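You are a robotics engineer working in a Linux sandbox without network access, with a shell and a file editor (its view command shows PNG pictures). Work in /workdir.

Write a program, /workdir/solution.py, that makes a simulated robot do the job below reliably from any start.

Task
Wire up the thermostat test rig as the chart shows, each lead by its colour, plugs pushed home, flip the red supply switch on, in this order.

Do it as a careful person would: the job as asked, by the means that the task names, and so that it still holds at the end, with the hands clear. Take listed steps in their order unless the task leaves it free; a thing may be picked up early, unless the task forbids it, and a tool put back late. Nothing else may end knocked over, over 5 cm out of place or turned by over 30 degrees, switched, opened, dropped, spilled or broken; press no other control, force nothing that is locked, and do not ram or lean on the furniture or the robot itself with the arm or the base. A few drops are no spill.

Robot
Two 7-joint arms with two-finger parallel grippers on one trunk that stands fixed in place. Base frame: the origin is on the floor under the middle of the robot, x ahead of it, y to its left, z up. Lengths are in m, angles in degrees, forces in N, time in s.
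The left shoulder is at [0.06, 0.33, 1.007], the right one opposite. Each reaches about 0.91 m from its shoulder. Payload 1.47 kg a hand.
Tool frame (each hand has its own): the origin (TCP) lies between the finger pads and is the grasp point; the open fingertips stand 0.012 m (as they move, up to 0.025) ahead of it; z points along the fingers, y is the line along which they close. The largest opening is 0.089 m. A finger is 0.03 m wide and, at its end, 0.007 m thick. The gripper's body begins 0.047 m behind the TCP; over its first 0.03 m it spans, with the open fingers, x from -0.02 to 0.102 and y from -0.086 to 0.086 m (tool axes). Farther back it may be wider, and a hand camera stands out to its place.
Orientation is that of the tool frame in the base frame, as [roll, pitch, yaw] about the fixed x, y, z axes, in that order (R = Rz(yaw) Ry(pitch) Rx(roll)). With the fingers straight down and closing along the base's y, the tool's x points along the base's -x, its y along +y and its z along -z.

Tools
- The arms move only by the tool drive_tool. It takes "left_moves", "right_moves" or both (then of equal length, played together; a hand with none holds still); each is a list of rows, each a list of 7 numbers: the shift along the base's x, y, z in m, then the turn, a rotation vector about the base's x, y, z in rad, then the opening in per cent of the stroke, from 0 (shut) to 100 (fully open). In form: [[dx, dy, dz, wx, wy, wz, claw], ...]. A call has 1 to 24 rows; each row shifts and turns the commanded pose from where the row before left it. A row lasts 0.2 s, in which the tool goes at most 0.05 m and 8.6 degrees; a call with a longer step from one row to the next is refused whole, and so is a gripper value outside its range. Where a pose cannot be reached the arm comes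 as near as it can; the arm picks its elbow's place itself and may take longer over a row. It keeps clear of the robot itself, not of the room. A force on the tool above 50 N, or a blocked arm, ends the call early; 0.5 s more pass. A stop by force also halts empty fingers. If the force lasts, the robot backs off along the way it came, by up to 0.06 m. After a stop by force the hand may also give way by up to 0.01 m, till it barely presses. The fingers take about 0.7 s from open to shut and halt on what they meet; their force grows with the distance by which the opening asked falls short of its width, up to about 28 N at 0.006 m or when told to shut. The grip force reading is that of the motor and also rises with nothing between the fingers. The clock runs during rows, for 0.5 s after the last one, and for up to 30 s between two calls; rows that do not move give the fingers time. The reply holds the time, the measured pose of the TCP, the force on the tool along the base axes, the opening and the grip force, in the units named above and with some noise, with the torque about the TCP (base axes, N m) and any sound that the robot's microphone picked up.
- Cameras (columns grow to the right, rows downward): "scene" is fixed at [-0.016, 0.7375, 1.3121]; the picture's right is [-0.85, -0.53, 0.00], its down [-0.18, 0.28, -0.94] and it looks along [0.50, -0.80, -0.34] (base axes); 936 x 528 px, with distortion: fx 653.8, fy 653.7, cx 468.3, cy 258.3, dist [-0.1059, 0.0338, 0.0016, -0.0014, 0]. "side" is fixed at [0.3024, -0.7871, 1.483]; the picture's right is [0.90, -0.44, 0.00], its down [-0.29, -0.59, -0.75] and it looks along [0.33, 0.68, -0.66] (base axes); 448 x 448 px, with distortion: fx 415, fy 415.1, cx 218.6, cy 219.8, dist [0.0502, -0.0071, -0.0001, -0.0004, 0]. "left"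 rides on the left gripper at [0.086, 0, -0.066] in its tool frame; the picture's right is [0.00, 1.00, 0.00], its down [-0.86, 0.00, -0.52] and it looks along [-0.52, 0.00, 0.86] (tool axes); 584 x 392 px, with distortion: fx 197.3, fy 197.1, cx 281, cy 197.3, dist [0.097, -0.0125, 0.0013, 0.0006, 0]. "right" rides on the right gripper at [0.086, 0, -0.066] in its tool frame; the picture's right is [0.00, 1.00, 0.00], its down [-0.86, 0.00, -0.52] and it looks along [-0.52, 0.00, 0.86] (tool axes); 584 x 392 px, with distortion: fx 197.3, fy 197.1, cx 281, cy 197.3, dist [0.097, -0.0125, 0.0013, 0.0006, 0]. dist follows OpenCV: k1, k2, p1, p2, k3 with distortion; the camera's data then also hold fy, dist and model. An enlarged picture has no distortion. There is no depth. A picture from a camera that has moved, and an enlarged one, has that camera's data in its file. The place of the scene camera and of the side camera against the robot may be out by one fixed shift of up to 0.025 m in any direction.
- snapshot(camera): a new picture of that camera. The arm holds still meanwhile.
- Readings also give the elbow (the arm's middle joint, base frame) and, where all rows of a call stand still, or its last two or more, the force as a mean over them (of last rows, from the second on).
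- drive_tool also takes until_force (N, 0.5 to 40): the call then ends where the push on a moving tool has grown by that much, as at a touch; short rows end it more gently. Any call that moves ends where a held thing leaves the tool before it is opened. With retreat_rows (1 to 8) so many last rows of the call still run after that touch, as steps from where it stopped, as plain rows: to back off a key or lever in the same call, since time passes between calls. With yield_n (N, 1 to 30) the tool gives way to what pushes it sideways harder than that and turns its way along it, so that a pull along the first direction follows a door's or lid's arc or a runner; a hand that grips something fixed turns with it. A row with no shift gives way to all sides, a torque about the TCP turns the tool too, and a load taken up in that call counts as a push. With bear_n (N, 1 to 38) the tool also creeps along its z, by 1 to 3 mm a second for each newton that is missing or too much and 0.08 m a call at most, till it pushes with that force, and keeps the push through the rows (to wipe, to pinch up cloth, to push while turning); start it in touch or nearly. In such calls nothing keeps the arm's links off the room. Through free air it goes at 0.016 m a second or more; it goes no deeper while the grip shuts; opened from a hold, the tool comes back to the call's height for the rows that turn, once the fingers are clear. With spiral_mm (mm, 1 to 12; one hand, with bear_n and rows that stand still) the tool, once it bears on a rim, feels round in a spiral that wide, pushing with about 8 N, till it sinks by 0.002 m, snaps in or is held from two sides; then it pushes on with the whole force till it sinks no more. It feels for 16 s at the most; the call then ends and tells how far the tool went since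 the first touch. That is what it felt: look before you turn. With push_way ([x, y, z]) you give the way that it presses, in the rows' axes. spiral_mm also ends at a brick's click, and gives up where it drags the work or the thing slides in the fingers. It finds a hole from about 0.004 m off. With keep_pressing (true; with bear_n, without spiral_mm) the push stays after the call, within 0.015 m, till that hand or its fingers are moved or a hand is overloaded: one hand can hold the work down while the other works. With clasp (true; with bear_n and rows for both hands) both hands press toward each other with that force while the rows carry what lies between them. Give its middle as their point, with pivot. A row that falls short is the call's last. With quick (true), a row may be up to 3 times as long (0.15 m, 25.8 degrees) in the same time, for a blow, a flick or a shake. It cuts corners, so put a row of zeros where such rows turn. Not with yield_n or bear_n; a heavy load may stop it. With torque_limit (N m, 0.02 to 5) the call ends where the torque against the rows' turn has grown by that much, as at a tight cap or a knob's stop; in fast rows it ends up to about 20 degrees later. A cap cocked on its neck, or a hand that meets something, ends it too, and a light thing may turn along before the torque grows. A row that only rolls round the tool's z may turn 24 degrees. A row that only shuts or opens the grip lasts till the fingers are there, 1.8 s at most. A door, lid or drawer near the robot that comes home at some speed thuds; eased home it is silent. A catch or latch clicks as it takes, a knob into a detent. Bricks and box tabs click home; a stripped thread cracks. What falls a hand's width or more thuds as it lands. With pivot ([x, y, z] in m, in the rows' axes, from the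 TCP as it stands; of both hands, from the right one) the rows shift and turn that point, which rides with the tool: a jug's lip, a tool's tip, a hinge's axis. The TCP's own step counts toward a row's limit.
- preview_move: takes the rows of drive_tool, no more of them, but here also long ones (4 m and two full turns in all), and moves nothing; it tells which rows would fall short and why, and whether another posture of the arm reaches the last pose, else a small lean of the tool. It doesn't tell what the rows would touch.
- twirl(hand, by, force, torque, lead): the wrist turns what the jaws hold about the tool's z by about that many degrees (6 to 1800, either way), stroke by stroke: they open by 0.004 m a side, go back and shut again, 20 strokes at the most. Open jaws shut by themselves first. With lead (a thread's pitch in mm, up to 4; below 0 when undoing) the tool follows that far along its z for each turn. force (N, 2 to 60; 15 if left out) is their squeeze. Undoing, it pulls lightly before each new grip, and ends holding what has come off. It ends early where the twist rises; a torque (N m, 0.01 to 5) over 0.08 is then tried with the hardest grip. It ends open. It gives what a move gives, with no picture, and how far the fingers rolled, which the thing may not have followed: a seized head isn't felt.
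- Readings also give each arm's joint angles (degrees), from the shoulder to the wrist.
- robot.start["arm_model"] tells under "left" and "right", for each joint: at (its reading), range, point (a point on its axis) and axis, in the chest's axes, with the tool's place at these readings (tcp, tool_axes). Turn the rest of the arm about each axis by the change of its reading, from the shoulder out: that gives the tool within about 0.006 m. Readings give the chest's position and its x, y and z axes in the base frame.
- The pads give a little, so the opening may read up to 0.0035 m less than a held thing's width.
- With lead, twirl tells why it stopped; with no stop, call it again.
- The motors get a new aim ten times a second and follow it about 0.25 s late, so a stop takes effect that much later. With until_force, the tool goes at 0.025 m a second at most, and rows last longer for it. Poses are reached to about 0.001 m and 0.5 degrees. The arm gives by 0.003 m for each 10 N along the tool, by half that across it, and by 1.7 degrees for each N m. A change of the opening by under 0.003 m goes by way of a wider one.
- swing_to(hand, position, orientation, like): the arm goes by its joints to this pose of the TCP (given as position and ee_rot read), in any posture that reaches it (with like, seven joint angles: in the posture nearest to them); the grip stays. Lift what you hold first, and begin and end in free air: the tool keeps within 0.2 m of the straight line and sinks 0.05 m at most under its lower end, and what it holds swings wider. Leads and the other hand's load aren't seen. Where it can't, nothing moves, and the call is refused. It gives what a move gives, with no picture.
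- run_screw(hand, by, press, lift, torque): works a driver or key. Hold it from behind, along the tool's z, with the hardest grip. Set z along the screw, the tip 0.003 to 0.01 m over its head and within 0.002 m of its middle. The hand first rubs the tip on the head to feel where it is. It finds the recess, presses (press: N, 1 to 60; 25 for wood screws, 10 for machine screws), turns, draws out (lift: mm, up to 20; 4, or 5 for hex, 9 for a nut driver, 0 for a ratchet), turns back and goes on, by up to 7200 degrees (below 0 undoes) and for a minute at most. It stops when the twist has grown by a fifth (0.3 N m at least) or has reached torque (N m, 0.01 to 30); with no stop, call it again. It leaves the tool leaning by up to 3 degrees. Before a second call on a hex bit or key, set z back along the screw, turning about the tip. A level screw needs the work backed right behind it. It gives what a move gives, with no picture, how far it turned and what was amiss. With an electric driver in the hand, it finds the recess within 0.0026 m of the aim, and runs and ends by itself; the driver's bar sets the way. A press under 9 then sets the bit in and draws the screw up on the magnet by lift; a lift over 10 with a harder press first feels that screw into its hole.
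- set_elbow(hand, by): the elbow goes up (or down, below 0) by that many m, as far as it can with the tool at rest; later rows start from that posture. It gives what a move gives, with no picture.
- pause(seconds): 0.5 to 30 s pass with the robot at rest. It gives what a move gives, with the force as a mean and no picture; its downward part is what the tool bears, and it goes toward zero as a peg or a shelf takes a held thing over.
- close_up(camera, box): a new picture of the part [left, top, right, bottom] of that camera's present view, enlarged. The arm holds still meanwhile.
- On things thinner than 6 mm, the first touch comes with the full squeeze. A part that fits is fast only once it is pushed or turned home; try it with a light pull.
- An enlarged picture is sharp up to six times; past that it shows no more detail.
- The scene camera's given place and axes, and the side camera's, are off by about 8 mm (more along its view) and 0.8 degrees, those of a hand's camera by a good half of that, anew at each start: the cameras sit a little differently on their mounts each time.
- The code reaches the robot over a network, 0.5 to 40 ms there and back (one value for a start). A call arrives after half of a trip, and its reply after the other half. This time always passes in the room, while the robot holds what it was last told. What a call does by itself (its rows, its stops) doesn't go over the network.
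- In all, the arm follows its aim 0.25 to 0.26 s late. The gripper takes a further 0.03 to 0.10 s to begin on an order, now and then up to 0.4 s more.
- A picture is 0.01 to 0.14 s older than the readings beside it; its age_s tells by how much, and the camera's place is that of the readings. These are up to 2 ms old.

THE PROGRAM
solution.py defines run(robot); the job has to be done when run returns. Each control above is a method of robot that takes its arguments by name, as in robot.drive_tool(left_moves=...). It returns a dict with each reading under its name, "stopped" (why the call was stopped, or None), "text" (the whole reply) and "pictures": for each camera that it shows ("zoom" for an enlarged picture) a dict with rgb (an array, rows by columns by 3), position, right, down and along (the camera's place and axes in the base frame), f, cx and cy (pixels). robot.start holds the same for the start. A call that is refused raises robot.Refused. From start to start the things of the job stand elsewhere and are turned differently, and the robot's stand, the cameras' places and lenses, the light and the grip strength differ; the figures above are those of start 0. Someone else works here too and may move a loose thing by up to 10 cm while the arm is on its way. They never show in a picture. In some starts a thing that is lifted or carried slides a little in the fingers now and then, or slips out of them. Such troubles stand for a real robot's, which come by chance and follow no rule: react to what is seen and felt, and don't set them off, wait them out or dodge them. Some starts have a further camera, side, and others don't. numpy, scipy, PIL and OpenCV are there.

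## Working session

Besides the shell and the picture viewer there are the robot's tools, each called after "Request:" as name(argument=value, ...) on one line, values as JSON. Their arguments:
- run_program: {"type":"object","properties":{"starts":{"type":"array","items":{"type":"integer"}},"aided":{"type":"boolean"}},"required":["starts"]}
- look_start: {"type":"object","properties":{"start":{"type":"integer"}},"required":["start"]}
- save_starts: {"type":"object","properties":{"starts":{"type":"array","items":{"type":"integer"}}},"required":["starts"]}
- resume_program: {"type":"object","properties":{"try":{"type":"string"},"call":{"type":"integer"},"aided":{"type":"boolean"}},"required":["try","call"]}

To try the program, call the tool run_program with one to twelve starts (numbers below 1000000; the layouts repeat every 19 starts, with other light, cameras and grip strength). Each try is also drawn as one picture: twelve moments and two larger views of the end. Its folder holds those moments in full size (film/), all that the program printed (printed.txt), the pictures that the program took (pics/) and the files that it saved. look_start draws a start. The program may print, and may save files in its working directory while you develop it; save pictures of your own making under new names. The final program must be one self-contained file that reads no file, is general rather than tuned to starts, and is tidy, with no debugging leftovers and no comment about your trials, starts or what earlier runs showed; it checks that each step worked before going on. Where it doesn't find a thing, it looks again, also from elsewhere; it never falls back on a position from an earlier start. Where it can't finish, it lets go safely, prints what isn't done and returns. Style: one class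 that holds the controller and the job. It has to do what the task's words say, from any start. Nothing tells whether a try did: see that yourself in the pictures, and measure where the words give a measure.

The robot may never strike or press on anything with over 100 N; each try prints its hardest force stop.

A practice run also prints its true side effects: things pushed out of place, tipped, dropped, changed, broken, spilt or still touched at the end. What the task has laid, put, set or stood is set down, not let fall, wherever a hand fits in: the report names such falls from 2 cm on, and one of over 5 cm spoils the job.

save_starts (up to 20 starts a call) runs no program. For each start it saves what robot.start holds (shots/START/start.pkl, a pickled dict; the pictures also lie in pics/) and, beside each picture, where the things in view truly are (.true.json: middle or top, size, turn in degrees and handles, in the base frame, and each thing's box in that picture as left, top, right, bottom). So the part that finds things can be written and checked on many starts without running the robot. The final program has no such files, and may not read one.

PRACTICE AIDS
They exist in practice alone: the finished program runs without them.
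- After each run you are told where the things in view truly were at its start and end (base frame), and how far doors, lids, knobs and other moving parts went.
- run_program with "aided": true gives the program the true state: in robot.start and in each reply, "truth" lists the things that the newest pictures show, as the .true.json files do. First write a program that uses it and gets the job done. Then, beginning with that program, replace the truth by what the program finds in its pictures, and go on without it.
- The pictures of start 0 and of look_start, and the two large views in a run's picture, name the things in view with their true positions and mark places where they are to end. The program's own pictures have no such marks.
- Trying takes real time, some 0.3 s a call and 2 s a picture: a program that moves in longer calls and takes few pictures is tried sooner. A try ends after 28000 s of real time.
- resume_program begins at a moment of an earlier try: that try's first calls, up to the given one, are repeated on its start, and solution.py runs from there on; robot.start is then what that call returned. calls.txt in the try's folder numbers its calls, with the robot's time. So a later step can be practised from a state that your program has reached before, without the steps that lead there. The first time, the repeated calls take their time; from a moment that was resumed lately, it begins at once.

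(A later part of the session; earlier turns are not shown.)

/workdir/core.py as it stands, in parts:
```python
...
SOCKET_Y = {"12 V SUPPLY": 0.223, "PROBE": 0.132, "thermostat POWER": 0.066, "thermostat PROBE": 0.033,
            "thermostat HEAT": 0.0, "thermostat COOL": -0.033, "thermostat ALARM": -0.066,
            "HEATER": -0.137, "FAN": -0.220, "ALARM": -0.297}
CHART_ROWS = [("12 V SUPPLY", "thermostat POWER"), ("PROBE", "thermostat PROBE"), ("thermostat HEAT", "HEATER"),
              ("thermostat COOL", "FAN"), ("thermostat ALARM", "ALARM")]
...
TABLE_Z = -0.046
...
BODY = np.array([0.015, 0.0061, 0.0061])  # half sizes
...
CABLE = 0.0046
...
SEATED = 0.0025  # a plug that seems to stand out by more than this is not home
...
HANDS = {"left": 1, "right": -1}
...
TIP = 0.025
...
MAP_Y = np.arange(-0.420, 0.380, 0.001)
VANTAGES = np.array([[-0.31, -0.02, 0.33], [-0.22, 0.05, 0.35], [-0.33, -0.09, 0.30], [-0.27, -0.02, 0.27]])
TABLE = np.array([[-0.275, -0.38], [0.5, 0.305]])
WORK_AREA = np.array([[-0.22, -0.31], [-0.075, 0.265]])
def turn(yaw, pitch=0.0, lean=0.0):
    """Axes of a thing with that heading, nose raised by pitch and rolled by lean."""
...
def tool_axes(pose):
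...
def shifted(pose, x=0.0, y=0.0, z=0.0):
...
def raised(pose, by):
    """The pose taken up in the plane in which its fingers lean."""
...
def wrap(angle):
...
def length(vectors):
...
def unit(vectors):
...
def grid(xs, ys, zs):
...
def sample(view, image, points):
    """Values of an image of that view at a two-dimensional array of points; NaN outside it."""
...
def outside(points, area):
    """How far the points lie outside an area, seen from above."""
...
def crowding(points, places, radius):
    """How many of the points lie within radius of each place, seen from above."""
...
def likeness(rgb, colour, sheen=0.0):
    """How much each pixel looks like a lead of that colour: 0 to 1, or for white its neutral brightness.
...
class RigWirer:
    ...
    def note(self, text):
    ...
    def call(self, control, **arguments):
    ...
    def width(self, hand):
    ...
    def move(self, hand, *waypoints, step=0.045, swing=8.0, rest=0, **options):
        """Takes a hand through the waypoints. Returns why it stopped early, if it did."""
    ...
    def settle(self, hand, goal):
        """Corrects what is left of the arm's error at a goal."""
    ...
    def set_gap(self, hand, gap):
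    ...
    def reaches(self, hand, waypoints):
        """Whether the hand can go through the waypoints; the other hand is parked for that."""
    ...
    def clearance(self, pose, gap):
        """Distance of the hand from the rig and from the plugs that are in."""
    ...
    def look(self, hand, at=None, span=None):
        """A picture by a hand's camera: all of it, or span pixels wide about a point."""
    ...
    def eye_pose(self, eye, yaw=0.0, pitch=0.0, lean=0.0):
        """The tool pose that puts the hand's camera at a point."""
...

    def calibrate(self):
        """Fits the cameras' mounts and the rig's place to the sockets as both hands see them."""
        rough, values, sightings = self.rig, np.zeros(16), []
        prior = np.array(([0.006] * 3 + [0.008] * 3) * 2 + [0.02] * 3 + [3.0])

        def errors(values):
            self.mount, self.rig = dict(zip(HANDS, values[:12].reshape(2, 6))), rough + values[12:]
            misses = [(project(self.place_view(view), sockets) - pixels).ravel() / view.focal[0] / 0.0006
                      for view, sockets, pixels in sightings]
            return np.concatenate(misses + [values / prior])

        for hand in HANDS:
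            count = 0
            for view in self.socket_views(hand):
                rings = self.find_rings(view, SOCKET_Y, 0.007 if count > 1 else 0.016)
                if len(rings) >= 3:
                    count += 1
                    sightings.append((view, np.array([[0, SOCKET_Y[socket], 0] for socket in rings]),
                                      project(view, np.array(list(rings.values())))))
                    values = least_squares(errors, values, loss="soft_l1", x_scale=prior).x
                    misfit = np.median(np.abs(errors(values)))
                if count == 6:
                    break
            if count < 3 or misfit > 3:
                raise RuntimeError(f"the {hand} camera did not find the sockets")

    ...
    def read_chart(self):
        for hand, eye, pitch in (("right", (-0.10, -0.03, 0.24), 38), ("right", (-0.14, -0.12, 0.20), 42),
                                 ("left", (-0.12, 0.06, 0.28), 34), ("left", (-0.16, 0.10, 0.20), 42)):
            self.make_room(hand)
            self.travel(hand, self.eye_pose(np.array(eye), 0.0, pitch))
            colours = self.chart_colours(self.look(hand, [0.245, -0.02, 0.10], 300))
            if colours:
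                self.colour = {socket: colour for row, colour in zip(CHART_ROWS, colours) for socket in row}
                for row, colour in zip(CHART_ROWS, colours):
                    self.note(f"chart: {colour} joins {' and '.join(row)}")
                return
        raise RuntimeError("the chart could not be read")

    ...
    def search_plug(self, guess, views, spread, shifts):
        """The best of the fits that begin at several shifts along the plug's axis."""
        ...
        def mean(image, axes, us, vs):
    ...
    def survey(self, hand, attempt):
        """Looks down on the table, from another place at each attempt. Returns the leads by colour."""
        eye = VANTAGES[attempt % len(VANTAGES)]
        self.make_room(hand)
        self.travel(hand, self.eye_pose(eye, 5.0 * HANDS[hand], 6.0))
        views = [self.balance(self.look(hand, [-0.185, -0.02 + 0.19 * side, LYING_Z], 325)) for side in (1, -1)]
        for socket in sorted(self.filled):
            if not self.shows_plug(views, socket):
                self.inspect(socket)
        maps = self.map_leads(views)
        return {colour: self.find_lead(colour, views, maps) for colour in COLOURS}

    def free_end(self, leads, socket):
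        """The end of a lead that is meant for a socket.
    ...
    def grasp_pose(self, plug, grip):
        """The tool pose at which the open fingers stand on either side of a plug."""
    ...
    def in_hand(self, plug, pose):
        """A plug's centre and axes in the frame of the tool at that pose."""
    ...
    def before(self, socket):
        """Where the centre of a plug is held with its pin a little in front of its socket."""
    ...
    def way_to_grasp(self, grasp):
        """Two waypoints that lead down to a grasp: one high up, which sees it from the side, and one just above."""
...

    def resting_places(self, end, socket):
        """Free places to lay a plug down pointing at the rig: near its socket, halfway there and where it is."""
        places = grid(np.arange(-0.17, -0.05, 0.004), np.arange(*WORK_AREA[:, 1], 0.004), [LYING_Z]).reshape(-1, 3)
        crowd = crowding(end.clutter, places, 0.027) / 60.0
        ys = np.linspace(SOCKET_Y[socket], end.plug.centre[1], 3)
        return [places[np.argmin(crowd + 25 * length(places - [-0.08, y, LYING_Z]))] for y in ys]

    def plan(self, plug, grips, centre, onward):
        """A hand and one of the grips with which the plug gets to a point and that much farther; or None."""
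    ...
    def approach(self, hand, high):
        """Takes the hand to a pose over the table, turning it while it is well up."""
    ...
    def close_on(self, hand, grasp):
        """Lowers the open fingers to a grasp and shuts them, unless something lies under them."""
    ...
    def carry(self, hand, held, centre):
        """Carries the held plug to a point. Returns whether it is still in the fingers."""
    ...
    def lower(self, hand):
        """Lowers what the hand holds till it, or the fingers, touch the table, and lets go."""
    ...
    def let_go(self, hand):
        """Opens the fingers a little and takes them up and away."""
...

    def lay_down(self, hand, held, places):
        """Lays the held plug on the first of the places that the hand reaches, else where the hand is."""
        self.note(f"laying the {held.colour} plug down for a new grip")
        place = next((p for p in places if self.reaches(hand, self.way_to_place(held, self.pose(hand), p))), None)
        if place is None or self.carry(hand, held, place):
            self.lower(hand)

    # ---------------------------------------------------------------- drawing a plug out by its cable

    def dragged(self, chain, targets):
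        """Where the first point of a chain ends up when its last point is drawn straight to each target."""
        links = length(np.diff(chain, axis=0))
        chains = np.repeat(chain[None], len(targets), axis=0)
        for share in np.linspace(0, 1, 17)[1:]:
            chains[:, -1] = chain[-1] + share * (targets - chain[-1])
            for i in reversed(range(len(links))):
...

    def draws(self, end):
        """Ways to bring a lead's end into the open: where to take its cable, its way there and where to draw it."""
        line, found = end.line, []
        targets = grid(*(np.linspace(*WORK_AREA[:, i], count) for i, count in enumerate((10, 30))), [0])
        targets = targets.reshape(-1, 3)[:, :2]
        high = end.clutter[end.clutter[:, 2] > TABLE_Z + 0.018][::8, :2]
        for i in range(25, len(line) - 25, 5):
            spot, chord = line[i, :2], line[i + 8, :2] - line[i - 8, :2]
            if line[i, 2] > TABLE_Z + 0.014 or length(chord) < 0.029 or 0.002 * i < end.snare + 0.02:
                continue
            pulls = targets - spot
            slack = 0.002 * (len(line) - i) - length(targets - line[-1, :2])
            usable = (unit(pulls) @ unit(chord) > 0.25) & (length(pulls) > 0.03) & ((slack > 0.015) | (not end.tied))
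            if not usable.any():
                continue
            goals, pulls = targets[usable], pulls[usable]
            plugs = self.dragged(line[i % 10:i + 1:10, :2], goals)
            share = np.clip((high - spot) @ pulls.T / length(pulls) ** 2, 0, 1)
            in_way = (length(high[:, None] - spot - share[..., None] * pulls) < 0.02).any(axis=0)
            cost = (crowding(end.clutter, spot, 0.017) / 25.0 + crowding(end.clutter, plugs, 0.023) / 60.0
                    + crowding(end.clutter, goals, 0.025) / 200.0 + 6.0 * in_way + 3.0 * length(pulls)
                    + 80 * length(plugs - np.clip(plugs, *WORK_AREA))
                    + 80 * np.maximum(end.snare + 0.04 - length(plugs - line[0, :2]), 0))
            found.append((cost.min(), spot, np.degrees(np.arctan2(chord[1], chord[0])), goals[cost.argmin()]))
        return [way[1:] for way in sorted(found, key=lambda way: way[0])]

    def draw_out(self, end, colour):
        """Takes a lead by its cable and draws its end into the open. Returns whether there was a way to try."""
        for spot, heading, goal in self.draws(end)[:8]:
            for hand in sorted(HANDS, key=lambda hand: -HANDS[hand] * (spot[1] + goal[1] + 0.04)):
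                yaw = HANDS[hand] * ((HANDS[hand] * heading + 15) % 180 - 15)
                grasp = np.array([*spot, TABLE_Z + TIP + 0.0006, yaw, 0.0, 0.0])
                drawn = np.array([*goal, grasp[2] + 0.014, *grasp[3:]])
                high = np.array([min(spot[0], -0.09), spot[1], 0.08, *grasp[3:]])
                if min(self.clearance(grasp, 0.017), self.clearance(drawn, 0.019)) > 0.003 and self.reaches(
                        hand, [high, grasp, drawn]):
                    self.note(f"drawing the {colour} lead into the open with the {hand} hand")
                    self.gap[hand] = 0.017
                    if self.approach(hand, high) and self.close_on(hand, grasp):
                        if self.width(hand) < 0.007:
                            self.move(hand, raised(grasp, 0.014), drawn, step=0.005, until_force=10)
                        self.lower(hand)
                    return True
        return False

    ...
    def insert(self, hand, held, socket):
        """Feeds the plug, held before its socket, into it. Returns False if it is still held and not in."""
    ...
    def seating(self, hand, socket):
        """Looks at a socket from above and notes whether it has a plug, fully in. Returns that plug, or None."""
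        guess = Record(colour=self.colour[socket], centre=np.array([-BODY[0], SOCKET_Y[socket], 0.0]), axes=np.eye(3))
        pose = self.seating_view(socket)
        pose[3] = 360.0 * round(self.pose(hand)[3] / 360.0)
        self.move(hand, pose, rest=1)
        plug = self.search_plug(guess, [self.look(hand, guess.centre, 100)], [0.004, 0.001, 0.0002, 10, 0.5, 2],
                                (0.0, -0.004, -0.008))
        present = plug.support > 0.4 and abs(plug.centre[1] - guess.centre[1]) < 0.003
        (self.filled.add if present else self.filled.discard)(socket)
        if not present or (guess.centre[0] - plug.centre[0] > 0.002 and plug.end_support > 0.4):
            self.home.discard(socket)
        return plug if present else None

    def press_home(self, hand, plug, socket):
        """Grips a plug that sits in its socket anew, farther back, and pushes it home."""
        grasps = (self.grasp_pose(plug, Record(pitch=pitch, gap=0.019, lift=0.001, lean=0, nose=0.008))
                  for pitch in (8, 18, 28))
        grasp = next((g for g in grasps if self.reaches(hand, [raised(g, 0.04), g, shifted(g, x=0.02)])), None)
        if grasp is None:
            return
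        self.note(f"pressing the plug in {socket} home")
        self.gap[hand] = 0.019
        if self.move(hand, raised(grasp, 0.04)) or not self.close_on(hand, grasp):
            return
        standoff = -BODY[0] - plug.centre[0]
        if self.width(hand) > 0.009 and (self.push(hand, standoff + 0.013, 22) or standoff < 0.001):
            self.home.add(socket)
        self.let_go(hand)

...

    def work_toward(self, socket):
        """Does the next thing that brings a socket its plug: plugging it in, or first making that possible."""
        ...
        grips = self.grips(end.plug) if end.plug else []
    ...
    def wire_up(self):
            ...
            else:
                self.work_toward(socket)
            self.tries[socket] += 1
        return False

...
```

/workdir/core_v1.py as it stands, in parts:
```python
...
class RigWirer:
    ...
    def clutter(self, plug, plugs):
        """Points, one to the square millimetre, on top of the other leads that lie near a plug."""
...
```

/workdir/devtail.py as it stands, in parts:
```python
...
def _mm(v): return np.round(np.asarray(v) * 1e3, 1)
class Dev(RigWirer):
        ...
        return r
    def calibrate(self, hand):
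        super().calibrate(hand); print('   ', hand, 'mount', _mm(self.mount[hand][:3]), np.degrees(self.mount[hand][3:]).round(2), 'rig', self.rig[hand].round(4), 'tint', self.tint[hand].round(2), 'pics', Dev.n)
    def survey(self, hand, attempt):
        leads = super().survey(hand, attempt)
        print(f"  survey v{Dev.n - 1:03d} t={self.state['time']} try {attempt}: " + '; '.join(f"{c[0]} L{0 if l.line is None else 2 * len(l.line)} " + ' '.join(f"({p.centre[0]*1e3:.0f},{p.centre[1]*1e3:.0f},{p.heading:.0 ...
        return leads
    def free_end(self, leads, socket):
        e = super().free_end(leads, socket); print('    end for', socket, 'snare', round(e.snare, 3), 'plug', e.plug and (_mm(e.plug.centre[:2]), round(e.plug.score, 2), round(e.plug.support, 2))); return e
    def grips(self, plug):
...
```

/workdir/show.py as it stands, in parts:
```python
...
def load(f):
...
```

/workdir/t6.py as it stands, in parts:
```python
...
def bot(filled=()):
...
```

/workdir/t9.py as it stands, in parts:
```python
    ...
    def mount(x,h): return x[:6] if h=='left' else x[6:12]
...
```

View /workdir/view/a.png

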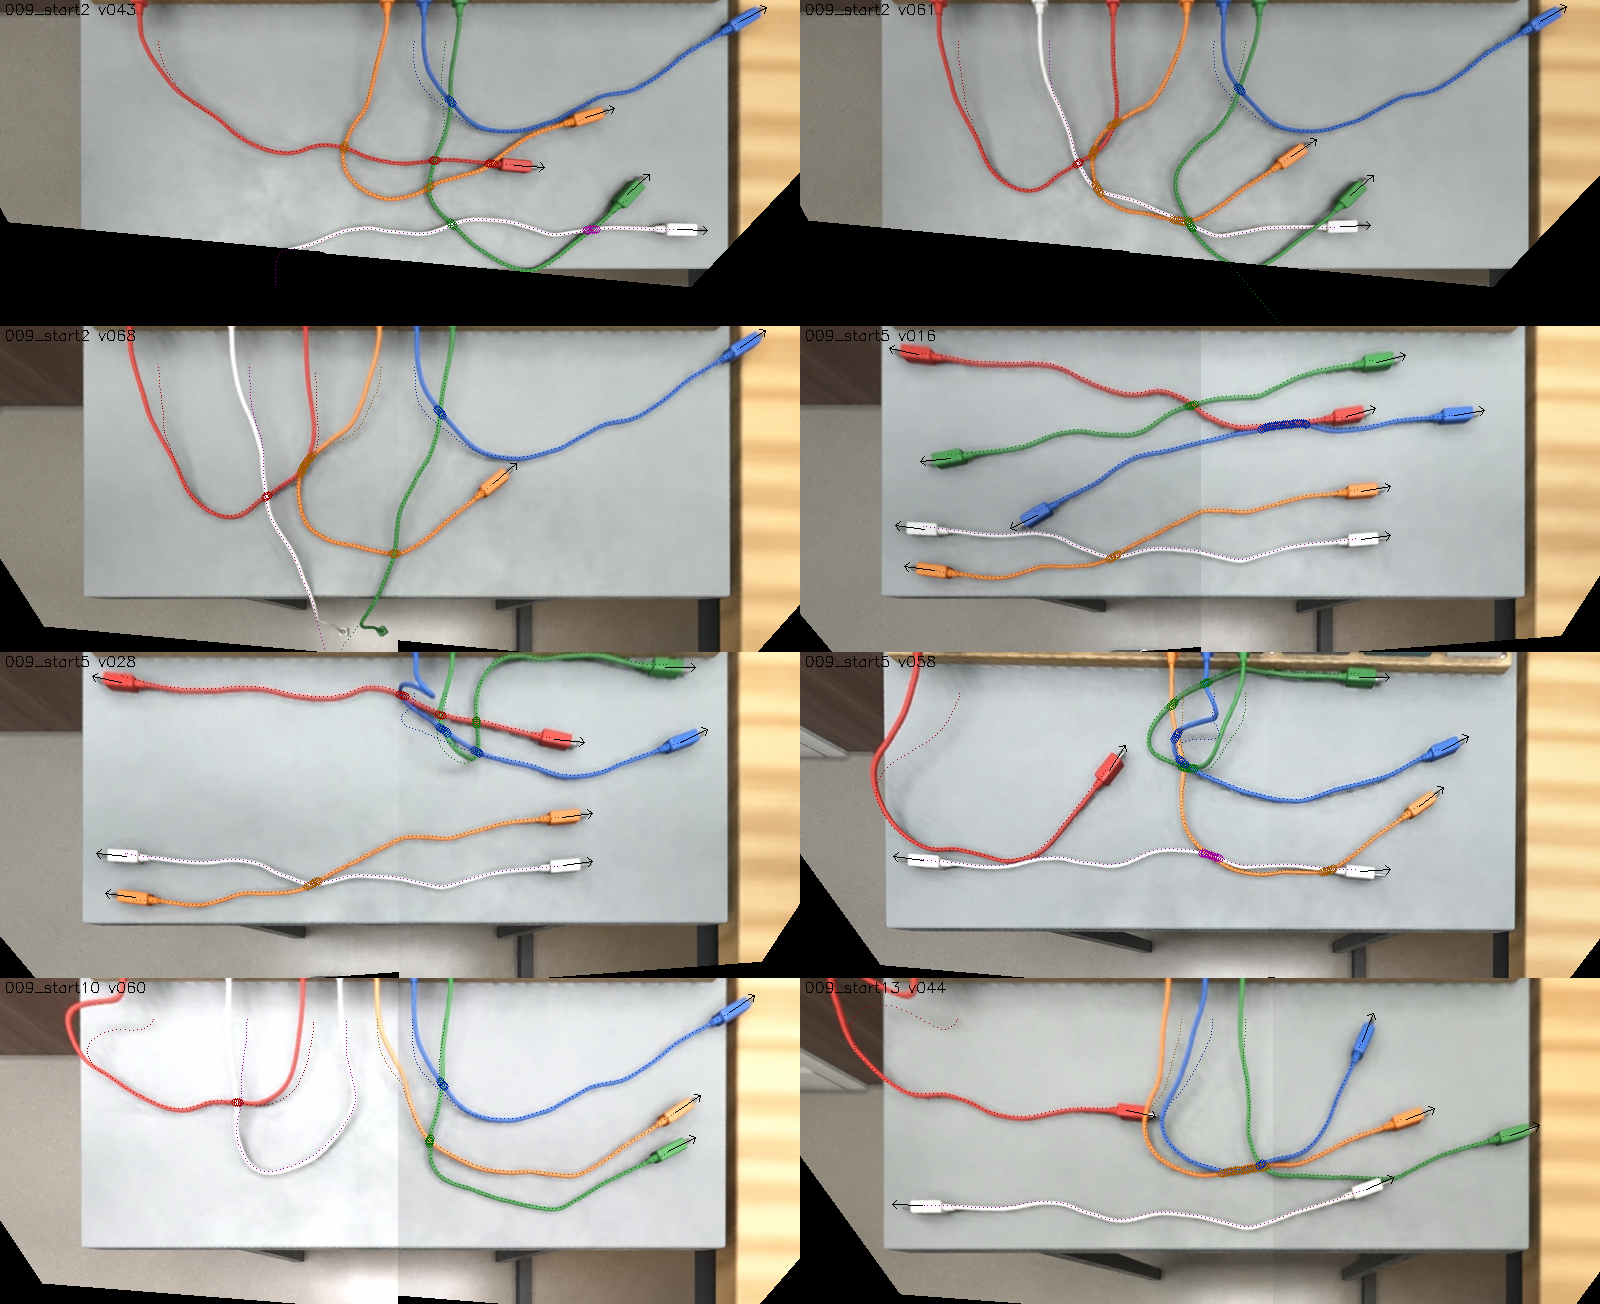

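```bash
cd /workdir && cat > ed.py <<'E'
import re
class Ed:
    def __init__(s,f='core.py'): s.f=f; s.s=open(f).read()
    def rep(s,a,b,n=1):
        assert s.s.count(a)>=1,a
        assert n==0 or s.s.count(a)==n,(a,s.s.count(a))
        s.s=s.s.replace(a,b)
    def method(s,name,new):
        m=re.search(r'    def '+name+r'\(.*?(?=\n    def |\n    # -----|\n\ndef run)',s.s,re.S); assert m,name
        s.s=s.s[:m.start()]+new.strip('\n')+'\n'+s.s[m.end():]
    def save(s): compile(s.s,s.f,'exec'); open(s.f,'w').write(s.s)
E
python3 - <<'E'
from ed import Ed
e=Ed()
e.rep("VANTAGES = np.array([[-0.31, -0.02, 0.33], [-0.22, 0.05, 0.35], [-0.33, -0.09, 0.30], [-0.27, -0.02, 0.27]])",
      "VANTAGES = [((-0.31, -0.02, 0.33), 6.0), ((-0.23, 0.05, 0.35), -3.0), ((-0.33, -0.09, 0.30), 7.0),\n            ((-0.27, -0.02, 0.27), 0.0)]  # the camera's place and the hand's pitch")
e.rep("        eye = VANTAGES[attempt % len(VANTAGES)]\n","        eye, pitch = VANTAGES[attempt % len(VANTAGES)]\n")
e.rep("self.eye_pose(eye, 5.0 * HANDS[hand], 6.0))","self.eye_pose(eye, 5.0 * HANDS[hand], pitch))")
e.rep("self.eye_pose(np.array(eye), 0.0, pitch)","self.eye_pose(eye, 0.0, pitch)")
e.method('take','''
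    def examine(self, hand, plug, grasp):
        """Goes to just above a grasp, looking at the plug from two sides. Returns the plug as seen, or None."""
        high, above = self.way_to_grasp(grasp)
        if not self.approach(hand, high):
            self.note("the hand did not get to the plug")
            return None
        views = [self.look(hand, plug.centre, 110)]
        if self.move(hand, shifted(raised(above, 0.03), x=-0.01), above, rest=1):
            self.note("the hand was stopped on its way down")
            return None
        views.append(self.look(hand, plug.centre, 150))
        seen = self.search_plug(plug, views, [0.004, 0.004, 0.0025, 6, 4, 8], (0.0, -0.003, 0.003))
        if seen.support < 0.35 or length(seen.centre - plug.centre) > 0.012:
            self.note(f"the {plug.colour} plug is not where it was")
            return None
        return seen

    def take(self, hand, plug, grip):
        """Goes to a plug and grips it. Returns how it sits in the hand, or None."""
        self.gap[hand] = grip.gap
        seen = self.examine(hand, plug, grip.pose)
        if seen is None:
            return None
        grasp = self.grasp_pose(seen, grip)
        grasp[3] = grip.pose[3] + wrap(grasp[3] - grip.pose[3])
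        if self.clearance(grasp, grip.gap) < 0.0005 or not self.close_on(hand, grasp):
            return None
        if not 0.0095 < self.width(hand) < 0.0148:
            self.note(f"the fingers shut on {1000 * self.width(hand):.1f} mm, which is not a plug alone")
            self.set_gap(hand, grip.gap)
            return None
        pose = self.pose(hand)
        seen.axes = turn(pose[3], seen.rise, pose[5])
        held = self.in_hand(seen, pose)
        held.centre[1] = 0.0
        return held
''')
e.rep("# ---------------------------------------------------------------- drawing a plug out by its cable","# ---------------------------------------------------------------- bringing a plug into the open")
e.method('draws','''
    def draws(self, end):
        """Ways to bring a lead's end into the open: where to take its cable, its way there and where to draw it."""
        line, found = end.line, []
        targets = grid(*(np.linspace(*WORK_AREA[:, i], count) for i, count in enumerate((9, 30))), [0])
        targets = targets.reshape(-1, 3)[:, :2]
        high = end.clutter[end.clutter[:, 2] > TABLE_Z + 0.018][::8, :2]
        for i in range(25, len(line) - 25, 5):
            spot, chord = line[i, :2], line[i + 8, :2] - line[i - 8, :2]
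            if (line[i, 2] > TABLE_Z + 0.014 or length(chord) < 0.029 or 0.002 * i < end.snare + 0.02
                    or end.shown[i - 3:i + 4].mean() < 0.5 or outside(spot, WORK_AREA) > 0.045):
                continue
            pulls = targets - spot
            slack = 0.002 * (len(line) - i) - length(targets - line[-1, :2])
            usable = (unit(pulls) @ unit(chord) > 0.1) & (length(pulls) > 0.03) & ((slack > 0.015) | (not end.tied))
            if not usable.any():
                continue
            goals, pulls = targets[usable], pulls[usable]
            plugs = self.dragged(line[i % 10:i + 1:10, :2], goals)
            share = np.clip((high - spot) @ pulls.T / length(pulls) ** 2, 0, 1)
            in_way = (length(high[:, None] - spot - share[..., None] * pulls) < 0.02).any(axis=0)
            beyond = self.side(end.socket) * (plugs[:, 1] - SOCKET_Y[end.socket])
            cost = (crowding(end.clutter, spot, 0.017) / 25.0 + crowding(end.clutter, plugs, 0.023) / 60.0
                    + crowding(end.clutter, goals, 0.025) / 200.0 + 6.0 * in_way + 3.0 * length(pulls)
                    + 100 * outside(plugs, WORK_AREA) + 30 * np.maximum(beyond, 0) * (end.snare > 0)
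                    + 80 * np.maximum(end.snare + 0.04 - length(plugs - line[0, :2]), 0))
            found.append((cost.min(), spot, np.degrees(np.arctan2(chord[1], chord[0])), goals[cost.argmin()]))
        return [way[1:] for way in sorted(found, key=lambda way: way[0])]

    def onto_cable(self, hand, colour, grasp):
        """A grasp shifted sideways onto the cable that the hand sees below it."""
        spot, axes = np.array([*grasp[:2], TABLE_Z + CABLE / 2]), turn(grasp[3])
        view, across = self.look(hand, spot, 130), np.arange(-0.025, 0.0251, 0.0005)
        strip = sample(view, likeness(view.rgb, colour), spot + grid(np.linspace(-0.006, 0.006, 7), across, [0]) @ axes.T)
        profile = np.nan_to_num(strip).mean(axis=0)
        ridge = gaussian_filter1d(profile, 3) - gaussian_filter1d(profile, 12)
        return shifted(grasp, *axes[:, 1] * across[np.argmax(ridge * (1 - (across / 0.028) ** 2))])
''')
e.method('draw_out','''
    def draw_out(self, end):
        """Takes a lead by its cable and draws its end into the open. Returns whether there was a way to try."""
        colour = self.colour[end.socket]
        for spot, heading, goal in self.draws(end)[:10] if end.line is not None else ():
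            for hand in sorted(HANDS, key=lambda hand: -HANDS[hand] * (spot[1] + goal[1] + 0.04)):
                yaw = HANDS[hand] * ((HANDS[hand] * heading + 15) % 180 - 15)
                grasp = np.array([*spot, TABLE_Z + TIP + 0.0006, yaw, 0.0, 0.0])
                drawn = np.array([*goal, grasp[2] + 0.014, *grasp[3:]])
                high = np.array([min(spot[0], -0.08), spot[1], 0.08, *grasp[3:]])
                if min(self.clearance(grasp, 0.017), self.clearance(drawn, 0.019)) > 0.003 and self.reaches(
                        hand, [high, grasp, drawn]):
                    self.note(f"drawing the {colour} lead into the open with the {hand} hand")
                    self.gap[hand] = 0.017
                    if not self.approach(hand, high):
                        return True
                    grasp = self.onto_cable(hand, colour, grasp)
                    if self.clearance(grasp, 0.017) > 0.001 and self.close_on(hand, grasp):
                        if 0.001 < self.width(hand) < 0.007:
                            self.move(hand, raised(grasp, 0.014), drawn, step=0.005, until_force=10)
                        self.lower(hand)
                    return True
        return False

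    def touch_pose(self, plug, hand, lean):
        """The pose at which the shut fingers, leaning away from the rig, rest on a plug with their outer edge."""
        side = HANDS[hand]
        pose = np.array([*plug.centre, 90.0 * side, 0.0, -lean * side])
        return shifted(pose, *(np.array([0.0, 0.0, BODY[2]]) - tool_axes(pose) @ [0.0, 0.007 * side, TIP]))

    def sweep(self, plug):
        """Slides a plug away from the rig under the fingertips. Returns whether there was a way to try."""
        for lean, hand in product((20, 30, 40), sorted(HANDS, key=lambda hand: -HANDS[hand] * plug.centre[1])):
            touch = self.touch_pose(plug, hand, lean)
            way = [*self.way_to_grasp(touch), touch, shifted(touch, x=-0.05)]
            if min(self.clearance(touch, 0.0), self.clearance(way[1], 0.02)) > 0.002 and self.reaches(hand, way):
                self.note(f"sliding the {plug.colour} plug away from the rig with the {hand} hand")
                self.gap[hand] = 0.02
                seen = self.examine(hand, plug, touch)
                if seen:
                    touch = self.touch_pose(seen, hand, lean)
                    self.set_gap(hand, 0.0)
                    self.move(hand, shifted(raised(touch, 0.015), x=-0.002), shifted(touch, z=0.004), step=0.008)
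                    self.settle(hand, shifted(touch, z=0.004))
                    self.move(hand, shifted(touch, z=-0.004), step=0.0007, until_force=3)
                    self.move(hand, shifted(self.pose(hand), x=-0.05), step=0.004)
                    self.move(hand, raised(self.pose(hand), 0.03), step=0.01)
                return True
        return False
''')
e.rep("if not present or (guess.centre[0] - plug.centre[0] > 0.002 and plug.end_support > 0.4):","if not present or (guess.centre[0] - plug.centre[0] > SEATED and plug.end_support > 0.4):")
e.rep("or standoff < 0.001):","or standoff < SEATED):")
e.method('work_toward','''
    def next_end(self, socket):
        """The end that is meant for a socket, or first a loose one that lies across it."""
        leads = self.survey("left" if self.side(socket) > 0 else "right", self.tries[socket])
        end = self.free_end(leads, socket)
        uppermost = (self.free_end(leads, other) for other in end.uppermost if self.tries[other] < 3)
        return next((other for other in uppermost if not other.snare), end)

    def work_on(self, end):
        """Does the next thing that brings a socket its plug: plugging it in, or first making that possible."""
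        socket, colour, tries = end.socket, self.colour[end.socket], self.tries[end.socket]
        if end.plug is None:
            self.note(f"the {colour} plug for {socket} is not in sight")
            if tries > 0:
                self.draw_out(end)
            return
        grips = self.grips(end.plug)
        free = [grip for grip in grips if grip.hindrance < 1.0 + 0.25 * tries]
        if not grips and tries % 3 < 2 and self.sweep(end.plug):
            return
        if (not free or (end.snare > 0 and tries < 5) or tries % 5 == 4) and self.draw_out(end):
            return
        grips, places = free or grips[:4], self.resting_places(end)
        planned = self.plan(end.plug, [grip for grip in grips if grip.firm], self.before(socket), 0.045)
        direct = planned is not None
        for place in places:
            planned = planned or self.plan(end.plug, grips, place, 0.0)
        if planned is None:
            self.note(f"no hand reaches the {colour} plug")
            if not (end.plug.centre[0] > WORK_AREA[1, 0] and self.sweep(end.plug)):
                self.draw_out(end)
            return
        hand, grip = planned
        self.note(f"taking the {colour} plug for {socket} with the {hand} hand")
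        held = self.take(hand, end.plug, grip)
        if held is None:
            return
        if not direct or self.width(hand) > 0.0131:
            self.lay_down(hand, held, places)
        elif self.carry(hand, held, self.before(socket)):
            if not self.insert(hand, held, socket):
                self.lay_down(hand, held, places)
                return
            self.let_go(hand)
            self.seating(hand, socket)
            if socket in self.home:
                self.note(f"the {colour} plug is home in {socket}")
''')
e.rep("            else:\n                self.work_toward(socket)\n","            else:\n                end = self.next_end(socket)\n                socket = end.socket\n                self.work_on(end)\n")
e.rep("    def resting_places(self, end, socket):","    def resting_places(self, end):")
e.rep("ys = np.linspace(SOCKET_Y[socket], end.plug.centre[1], 3)","ys = np.linspace(SOCKET_Y[end.socket], end.plug.centre[1], 3)")
e.save()
d=Ed('devtail.py')
d.rep("""    def calibrate(self, hand):
        super().calibrate(hand); print('   ', hand, 'mount', _mm(self.mount[hand][:3]), np.degrees(self.mount[hand][3:]).round(2), 'rig', self.rig[hand].round(4), 'tint', self.tint[hand].round(2), 'pics', Dev.n)
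""","""    def calibrate(self):
        super().calibrate(); print('    rig', self.rig.round(4), [(h, _mm(m[:3]), np.degrees(m[3:]).round(2)) for h, m in self.mount.items()], 'pics', Dev.n)
        _pk.dump((self.rig, self.mount, self.tint), open('cal.pk', 'wb'))
    def onto_cable(self, hand, colour, grasp):
        g = super().onto_cable(hand, colour, grasp); print('    cable shift', _mm((g - grasp)[:2])); return g
""")
d.rep("for p in l.plugs) for c","for p in l.plugs if p) for c")
d.rep("round(e.snare, 3), 'plug'","round(e.snare, 3), e.uppermost, 'plug'")
d.save()
E
python3 - <<'E'
import numpy as np
from t6 import *
w=bot()
for h in HANDS:
  for x in (-0.013,-0.017,-0.021,-0.026):
    for y in (-0.28,-0.18,0.0,0.2):
        p=Record(centre=np.array([x,y,-0.04]))
        print(h,x,y,[ (round(w.clearance(w.touch_pose(p,h,l),0)*1e3,1), round(w.clearance(raised(w.touch_pose(p,h,l),0.032),0.02)*1e3,1)) for l in (20,30,40)])
  t=w.touch_pose(p,h,30); print((t[:3]+np.array([[0,0.007,TIP],[0,-0.007,TIP]])@tool_axes(t).T).round(4))
  break
h='right';t=w.touch_pose(p,h,30); print((t[:3]+np.array([[0,0.007,TIP],[0,-0.007,TIP]])@tool_axes(t).T).round(4))
E
```

```text
left -0.013 -0.28 [(np.float64(0.0), np.float64(0.0)), (np.float64(0.0), np.float64(5.2)), (np.float64(1.0), np.float64(13.9))]
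left -0.013 -0.18 [(np.float64(0.0), np.float64(0.0)), (np.float64(0.0), np.float64(5.2)), (np.float64(1.0), np.float64(13.9))]
left -0.013 0.0 [(np.float64(0.0), np.float64(0.0)), (np.float64(0.0), np.float64(5.2)), (np.float64(1.0), np.float64(13.9))]
left -0.013 0.2 [(np.float64(0.0), np.float64(0.0)), (np.float64(0.0), np.float64(5.2)), (np.float64(1.0), np.float64(13.9))]
left -0.017 -0.28 [(np.float64(0.0), np.float64(0.0)), (np.float64(1.9), np.float64(9.2)), (np.float64(5.0), np.float64(17.9))]
left -0.017 -0.18 [(np.float64(0.0), np.float64(0.0)), (np.float64(1.9), np.float64(9.2)), (np.float64(5.0), np.float64(17.9))]
left -0.017 0.0 [(np.float64(0.0), np.float64(0.0)), (np.float64(1.9), np.float64(9.2)), (np.float64(5.0), np.float64(17.9))]
left -0.017 0.2 [(np.float64(0.0), np.float64(0.0)), (np.float64(1.9), np.float64(9.2)), (np.float64(5.0), np.float64(17.9))]
left -0.021 -0.28 [(np.float64(0.0), np.float64(2.7)), (np.float64(5.9), np.float64(13.2)), (np.float64(9.0), np.float64(21.9))]
left -0.021 -0.18 [(np.float64(0.0), np.float64(0.0)), (np.float64(5.9), np.float64(13.2)), (np.float64(9.0), np.float64(21.9))]
left -0.021 0.0 [(np.float64(0.0), np.float64(1.7)), (np.float64(5.9), np.float64(13.2)), (np.float64(9.0), np.float64(21.9))]
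left -0.021 0.2 [(np.float64(0.0), np.float64(1.7)), (np.float64(5.9), np.float64(13.2)), (np.float64(9.0), np.float64(21.9))]
left -0.026 -0.28 [(np.float64(0.2), np.float64(7.6)), (np.float64(9.9), np.float64(18.2)), (np.float64(12.3), np.float64(26.9))]
left -0.026 -0.18 [(np.float64(0.0), np.float64(3.8)), (np.float64(9.9), np.float64(18.2)), (np.float64(12.3), np.float64(26.9))]
left -0.026 0.0 [(np.float64(0.2), np.float64(6.7)), (np.float64(9.9), np.float64(18.2)), (np.float64(12.3), np.float64(26.9))]
left -0.026 0.2 [(np.float64(0.0), np.float64(6.7)), (np.float64(9.9), np.float64(18.2)), (np.float64(12.3), np.float64(26.9))]
[[-0.026   0.2    -0.0339]
 [-0.0139  0.2    -0.0269]]
[[-0.0139  0.2    -0.0269]
 [-0.026   0.2    -0.0339]]
```

```bash
cd /workdir && python3 - <<'E'
from ed import Ed
e=Ed()
e.rep("        pose = np.array([*plug.centre, 90.0 * side, 0.0, -lean * side])\n","        pose = np.array([min(plug.centre[0], -0.0155), *plug.centre[1:], 90.0 * side, 0.0, -lean * side])\n")
e.rep("product((20, 30, 40), sorted","product((25, 32, 40), sorted")
e.save()
d=Ed('devtail.py')
d.rep("""    try:
        d.run()
""","""    try:
        if 'RESUME' in globals():
            pics = {h: d.call('snapshot', camera=h)['pictures'][h] for h in HANDS}
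            d.call('pause', seconds=0.5); robot.start.update(d.state); robot.start['pictures'] = pics
            d.rig, d.mount = np.array(RESUME['rig']), {h: np.array(RESUME[h]) for h in HANDS}
            d.colour = {s: c for row, c in zip(CHART_ROWS, ["red", "white", "orange", "blue", "green"]) for s in row}
            d.filled, d.home = set(RESUME['filled']), set(RESUME['filled'])
            d.find_rig = d.calibrate = d.read_chart = lambda: None
            exec(RESUME.get('code', ''), globals(), {'d': d})
        d.run()
""")
d.save()
E
cat > mk.py <<'E'
# mk.py RUN VIEWNUM [code]: solution.py that resumes after that picture
import sys, glob, pickle, os, numpy as np
from show import load
run,n=sys.argv[1],int(sys.argv[2]); d=glob.glob(f'runs/{run}')[0]
v=load(glob.glob(f'{d}/v{n:03d}_*.pkl')[0])
if os.path.exists(d+'/cal.pk'): rig,m,_=pickle.load(open(d+'/cal.pk','rb')); c=dict(rig=rig,**m)
else: c=pickle.load(open('cal009.pkl','rb'))[run]
R={k:x.tolist() for k,x in c.items()}; R['filled']=sorted(v.filled); R['code']=sys.argv[3] if len(sys.argv)>3 else ''
open('solution.py','w').write(open('core.py').read()+open('devtail.py').read()+f'\nRESUME = {R!r}\n')
pics=[l for l in open(d+'/calls.txt') if 'snapshot' in l or 'close_up' in l]; print(pics[n-1][:100],R['filled'])
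E
python3 mk.py 009_start5 55 "ORDER.insert(0, ORDER.pop())"; head -3 runs/009_start5/calls.txt | cut -c1-150
```

```text
238 276.5 s close_up
 ['12 V SUPPLY', 'thermostat ALARM', 'thermostat COOL', 'thermostat HEAT']
1 1.4 s drive_tool
2 2.6 s drive_tool
3 2.6 s snapshot
```

Request:
resume_program(try="009_start5", call=238)

```text
start 5: the program ran to its end; ended at 1690 s after 972 calls; force stops 1, the hardest at 50 N; side effects: rig blue a on the floor; rig blue b on the floor; picture: runs/010_start5/film.png
truly, at the start (base frame, m): red lead middle [0.51, -0.099, 0.744]; red plug middle [0.546, 0.117, 0.746], turned 86.0 degrees; red plug middle [0.486, -0.314, 0.747], turned 99.0 degrees; white lead middle [0.355, -0.109, 0.744]; white plug middle [0.371, 0.112, 0.746], turned -2.0 degrees; white plug middle [0.361, -0.33, 0.746], turned 159.0 degrees; orange lead middle [0.364, -0.114, 0.743]; orange plug middle [0.33, 0.1, 0.746], turned 126.0 degrees; orange plug middle [0.41, -0.328, 0.746], turned 132.0 degrees; blue lead middle [0.459, -0.205, 0.743]; blue plug middle [0.385, -0.002, 0.746], turned 119.0 degrees; blue plug middle [0.487, -0.422, 0.746], turned 115.0 degrees; green lead middle [0.489, -0.129, 0.743]; green plug middle [0.442, 0.085, 0.746], turned 125.0 degrees; green plug middle [0.54, -0.343, 0.746], turned 74.0 degrees; red supply switch middle [0.609, 0.078, 0.825], turned to -12.0 degrees (shut -12.0, open 12.0)
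truly, at the end (base frame, m): red lead middle [0.464, 0.006, 0.762]; red plug middle [0.565, 0.078, 0.786], turned 160.0 degrees; red plug middle [0.565, -0.079, 0.786], turned 91.0 degrees; white lead middle [0.465, -0.101, 0.763]; white plug middle [0.567, -0.013, 0.786], turned 153.0 degrees; white plug middle [0.567, -0.112, 0.786], turned -25.0 degrees; orange lead middle [0.452, -0.228, 0.771]; orange plug middle [0.565, -0.145, 0.786], turned 91.0 degrees; orange plug middle [0.563, -0.282, 0.786], turned -90.0 degrees; blue lead middle [0.188, -0.312, 0.008]; blue plug middle [0.284, -0.368, 0.006], turned -145.0 degrees; blue plug middle [0.211, -0.441, 0.006], turned 61.0 degrees; green lead middle [0.522, -0.302, 0.79]; green plug middle [0.565, -0.211, 0.785], turned 90.0 degrees; green plug middle [0.562, -0.441, 0.786], turned 88.0 degrees; red supply switch middle [0.609, 0.078, 0.825], turned to -12.0 degrees (shut -12.0, open 12.0)
truly, parts that move: red supply switch turns from -12 (shut) to 12 (open) degrees: -12 at the start, -12 to -12 on the way, -12 at the end
or thermostat COOL is not in sight
      >> 1678.5 survey stops so far: 1, the hardest at 50 N
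  survey v205 t=1678.5 try 12: r L438 ; o L432 ; g L396 ; b L0 ; w L444 
    end for thermostat COOL snare 0.0 [] plug None
[1678.5 s] the blue plug for thermostat COOL is not in sight
      >> 1681.1 survey stops so far: 1, the hardest at 50 N
  survey v207 t=1681.1 try 13: r L414 ; o L414 ; g L408 ; b L0 ; w L414 
    end for thermostat COOL snare 0.0 [] plug None
[1681.1 s] the blue plug for thermostat COOL is not in sight
      >> 1684.0 survey stops so far: 1, the hardest at 50 N
  survey v209 t=1684.0 try 14: r L456 ; o L438 ; g L402 ; b L0 ; w L462 
    end for thermostat COOL snare 0.0 [] plug None
[1684.0 s] the blue plug for thermostat COOL is not in sight
      >> 1686.5 survey stops so far: 1, the hardest at 50 N
  survey v211 t=1686.5 try 15: r L444 ; o L432 ; g L402 ; b L0 ; w L450 
    end for thermostat COOL snare 0.0 [] plug None
[1686.5 s] the blue plug for thermostat COOL is not in sight
      >> 1690.2 park stops so far: 1, the hardest at 50 N
[1690.2 s] not done: no plug is home in thermostat COOL
[1690.2 s] not done: no plug is home in FAN
[1690.2 s] not done: the supply is not switched on
................................................................................................................................................................................................................................................................................................................................................................................................................................................................................................................................................................................................................................................................................................................................................................................................................................................................................................................................................................................................................................................................................................................................................................................................................................................
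RESULT home 8 switch False tries [6, 11, 16, 4, 0, 2, 1, 1, 6, 8] pics 212
```

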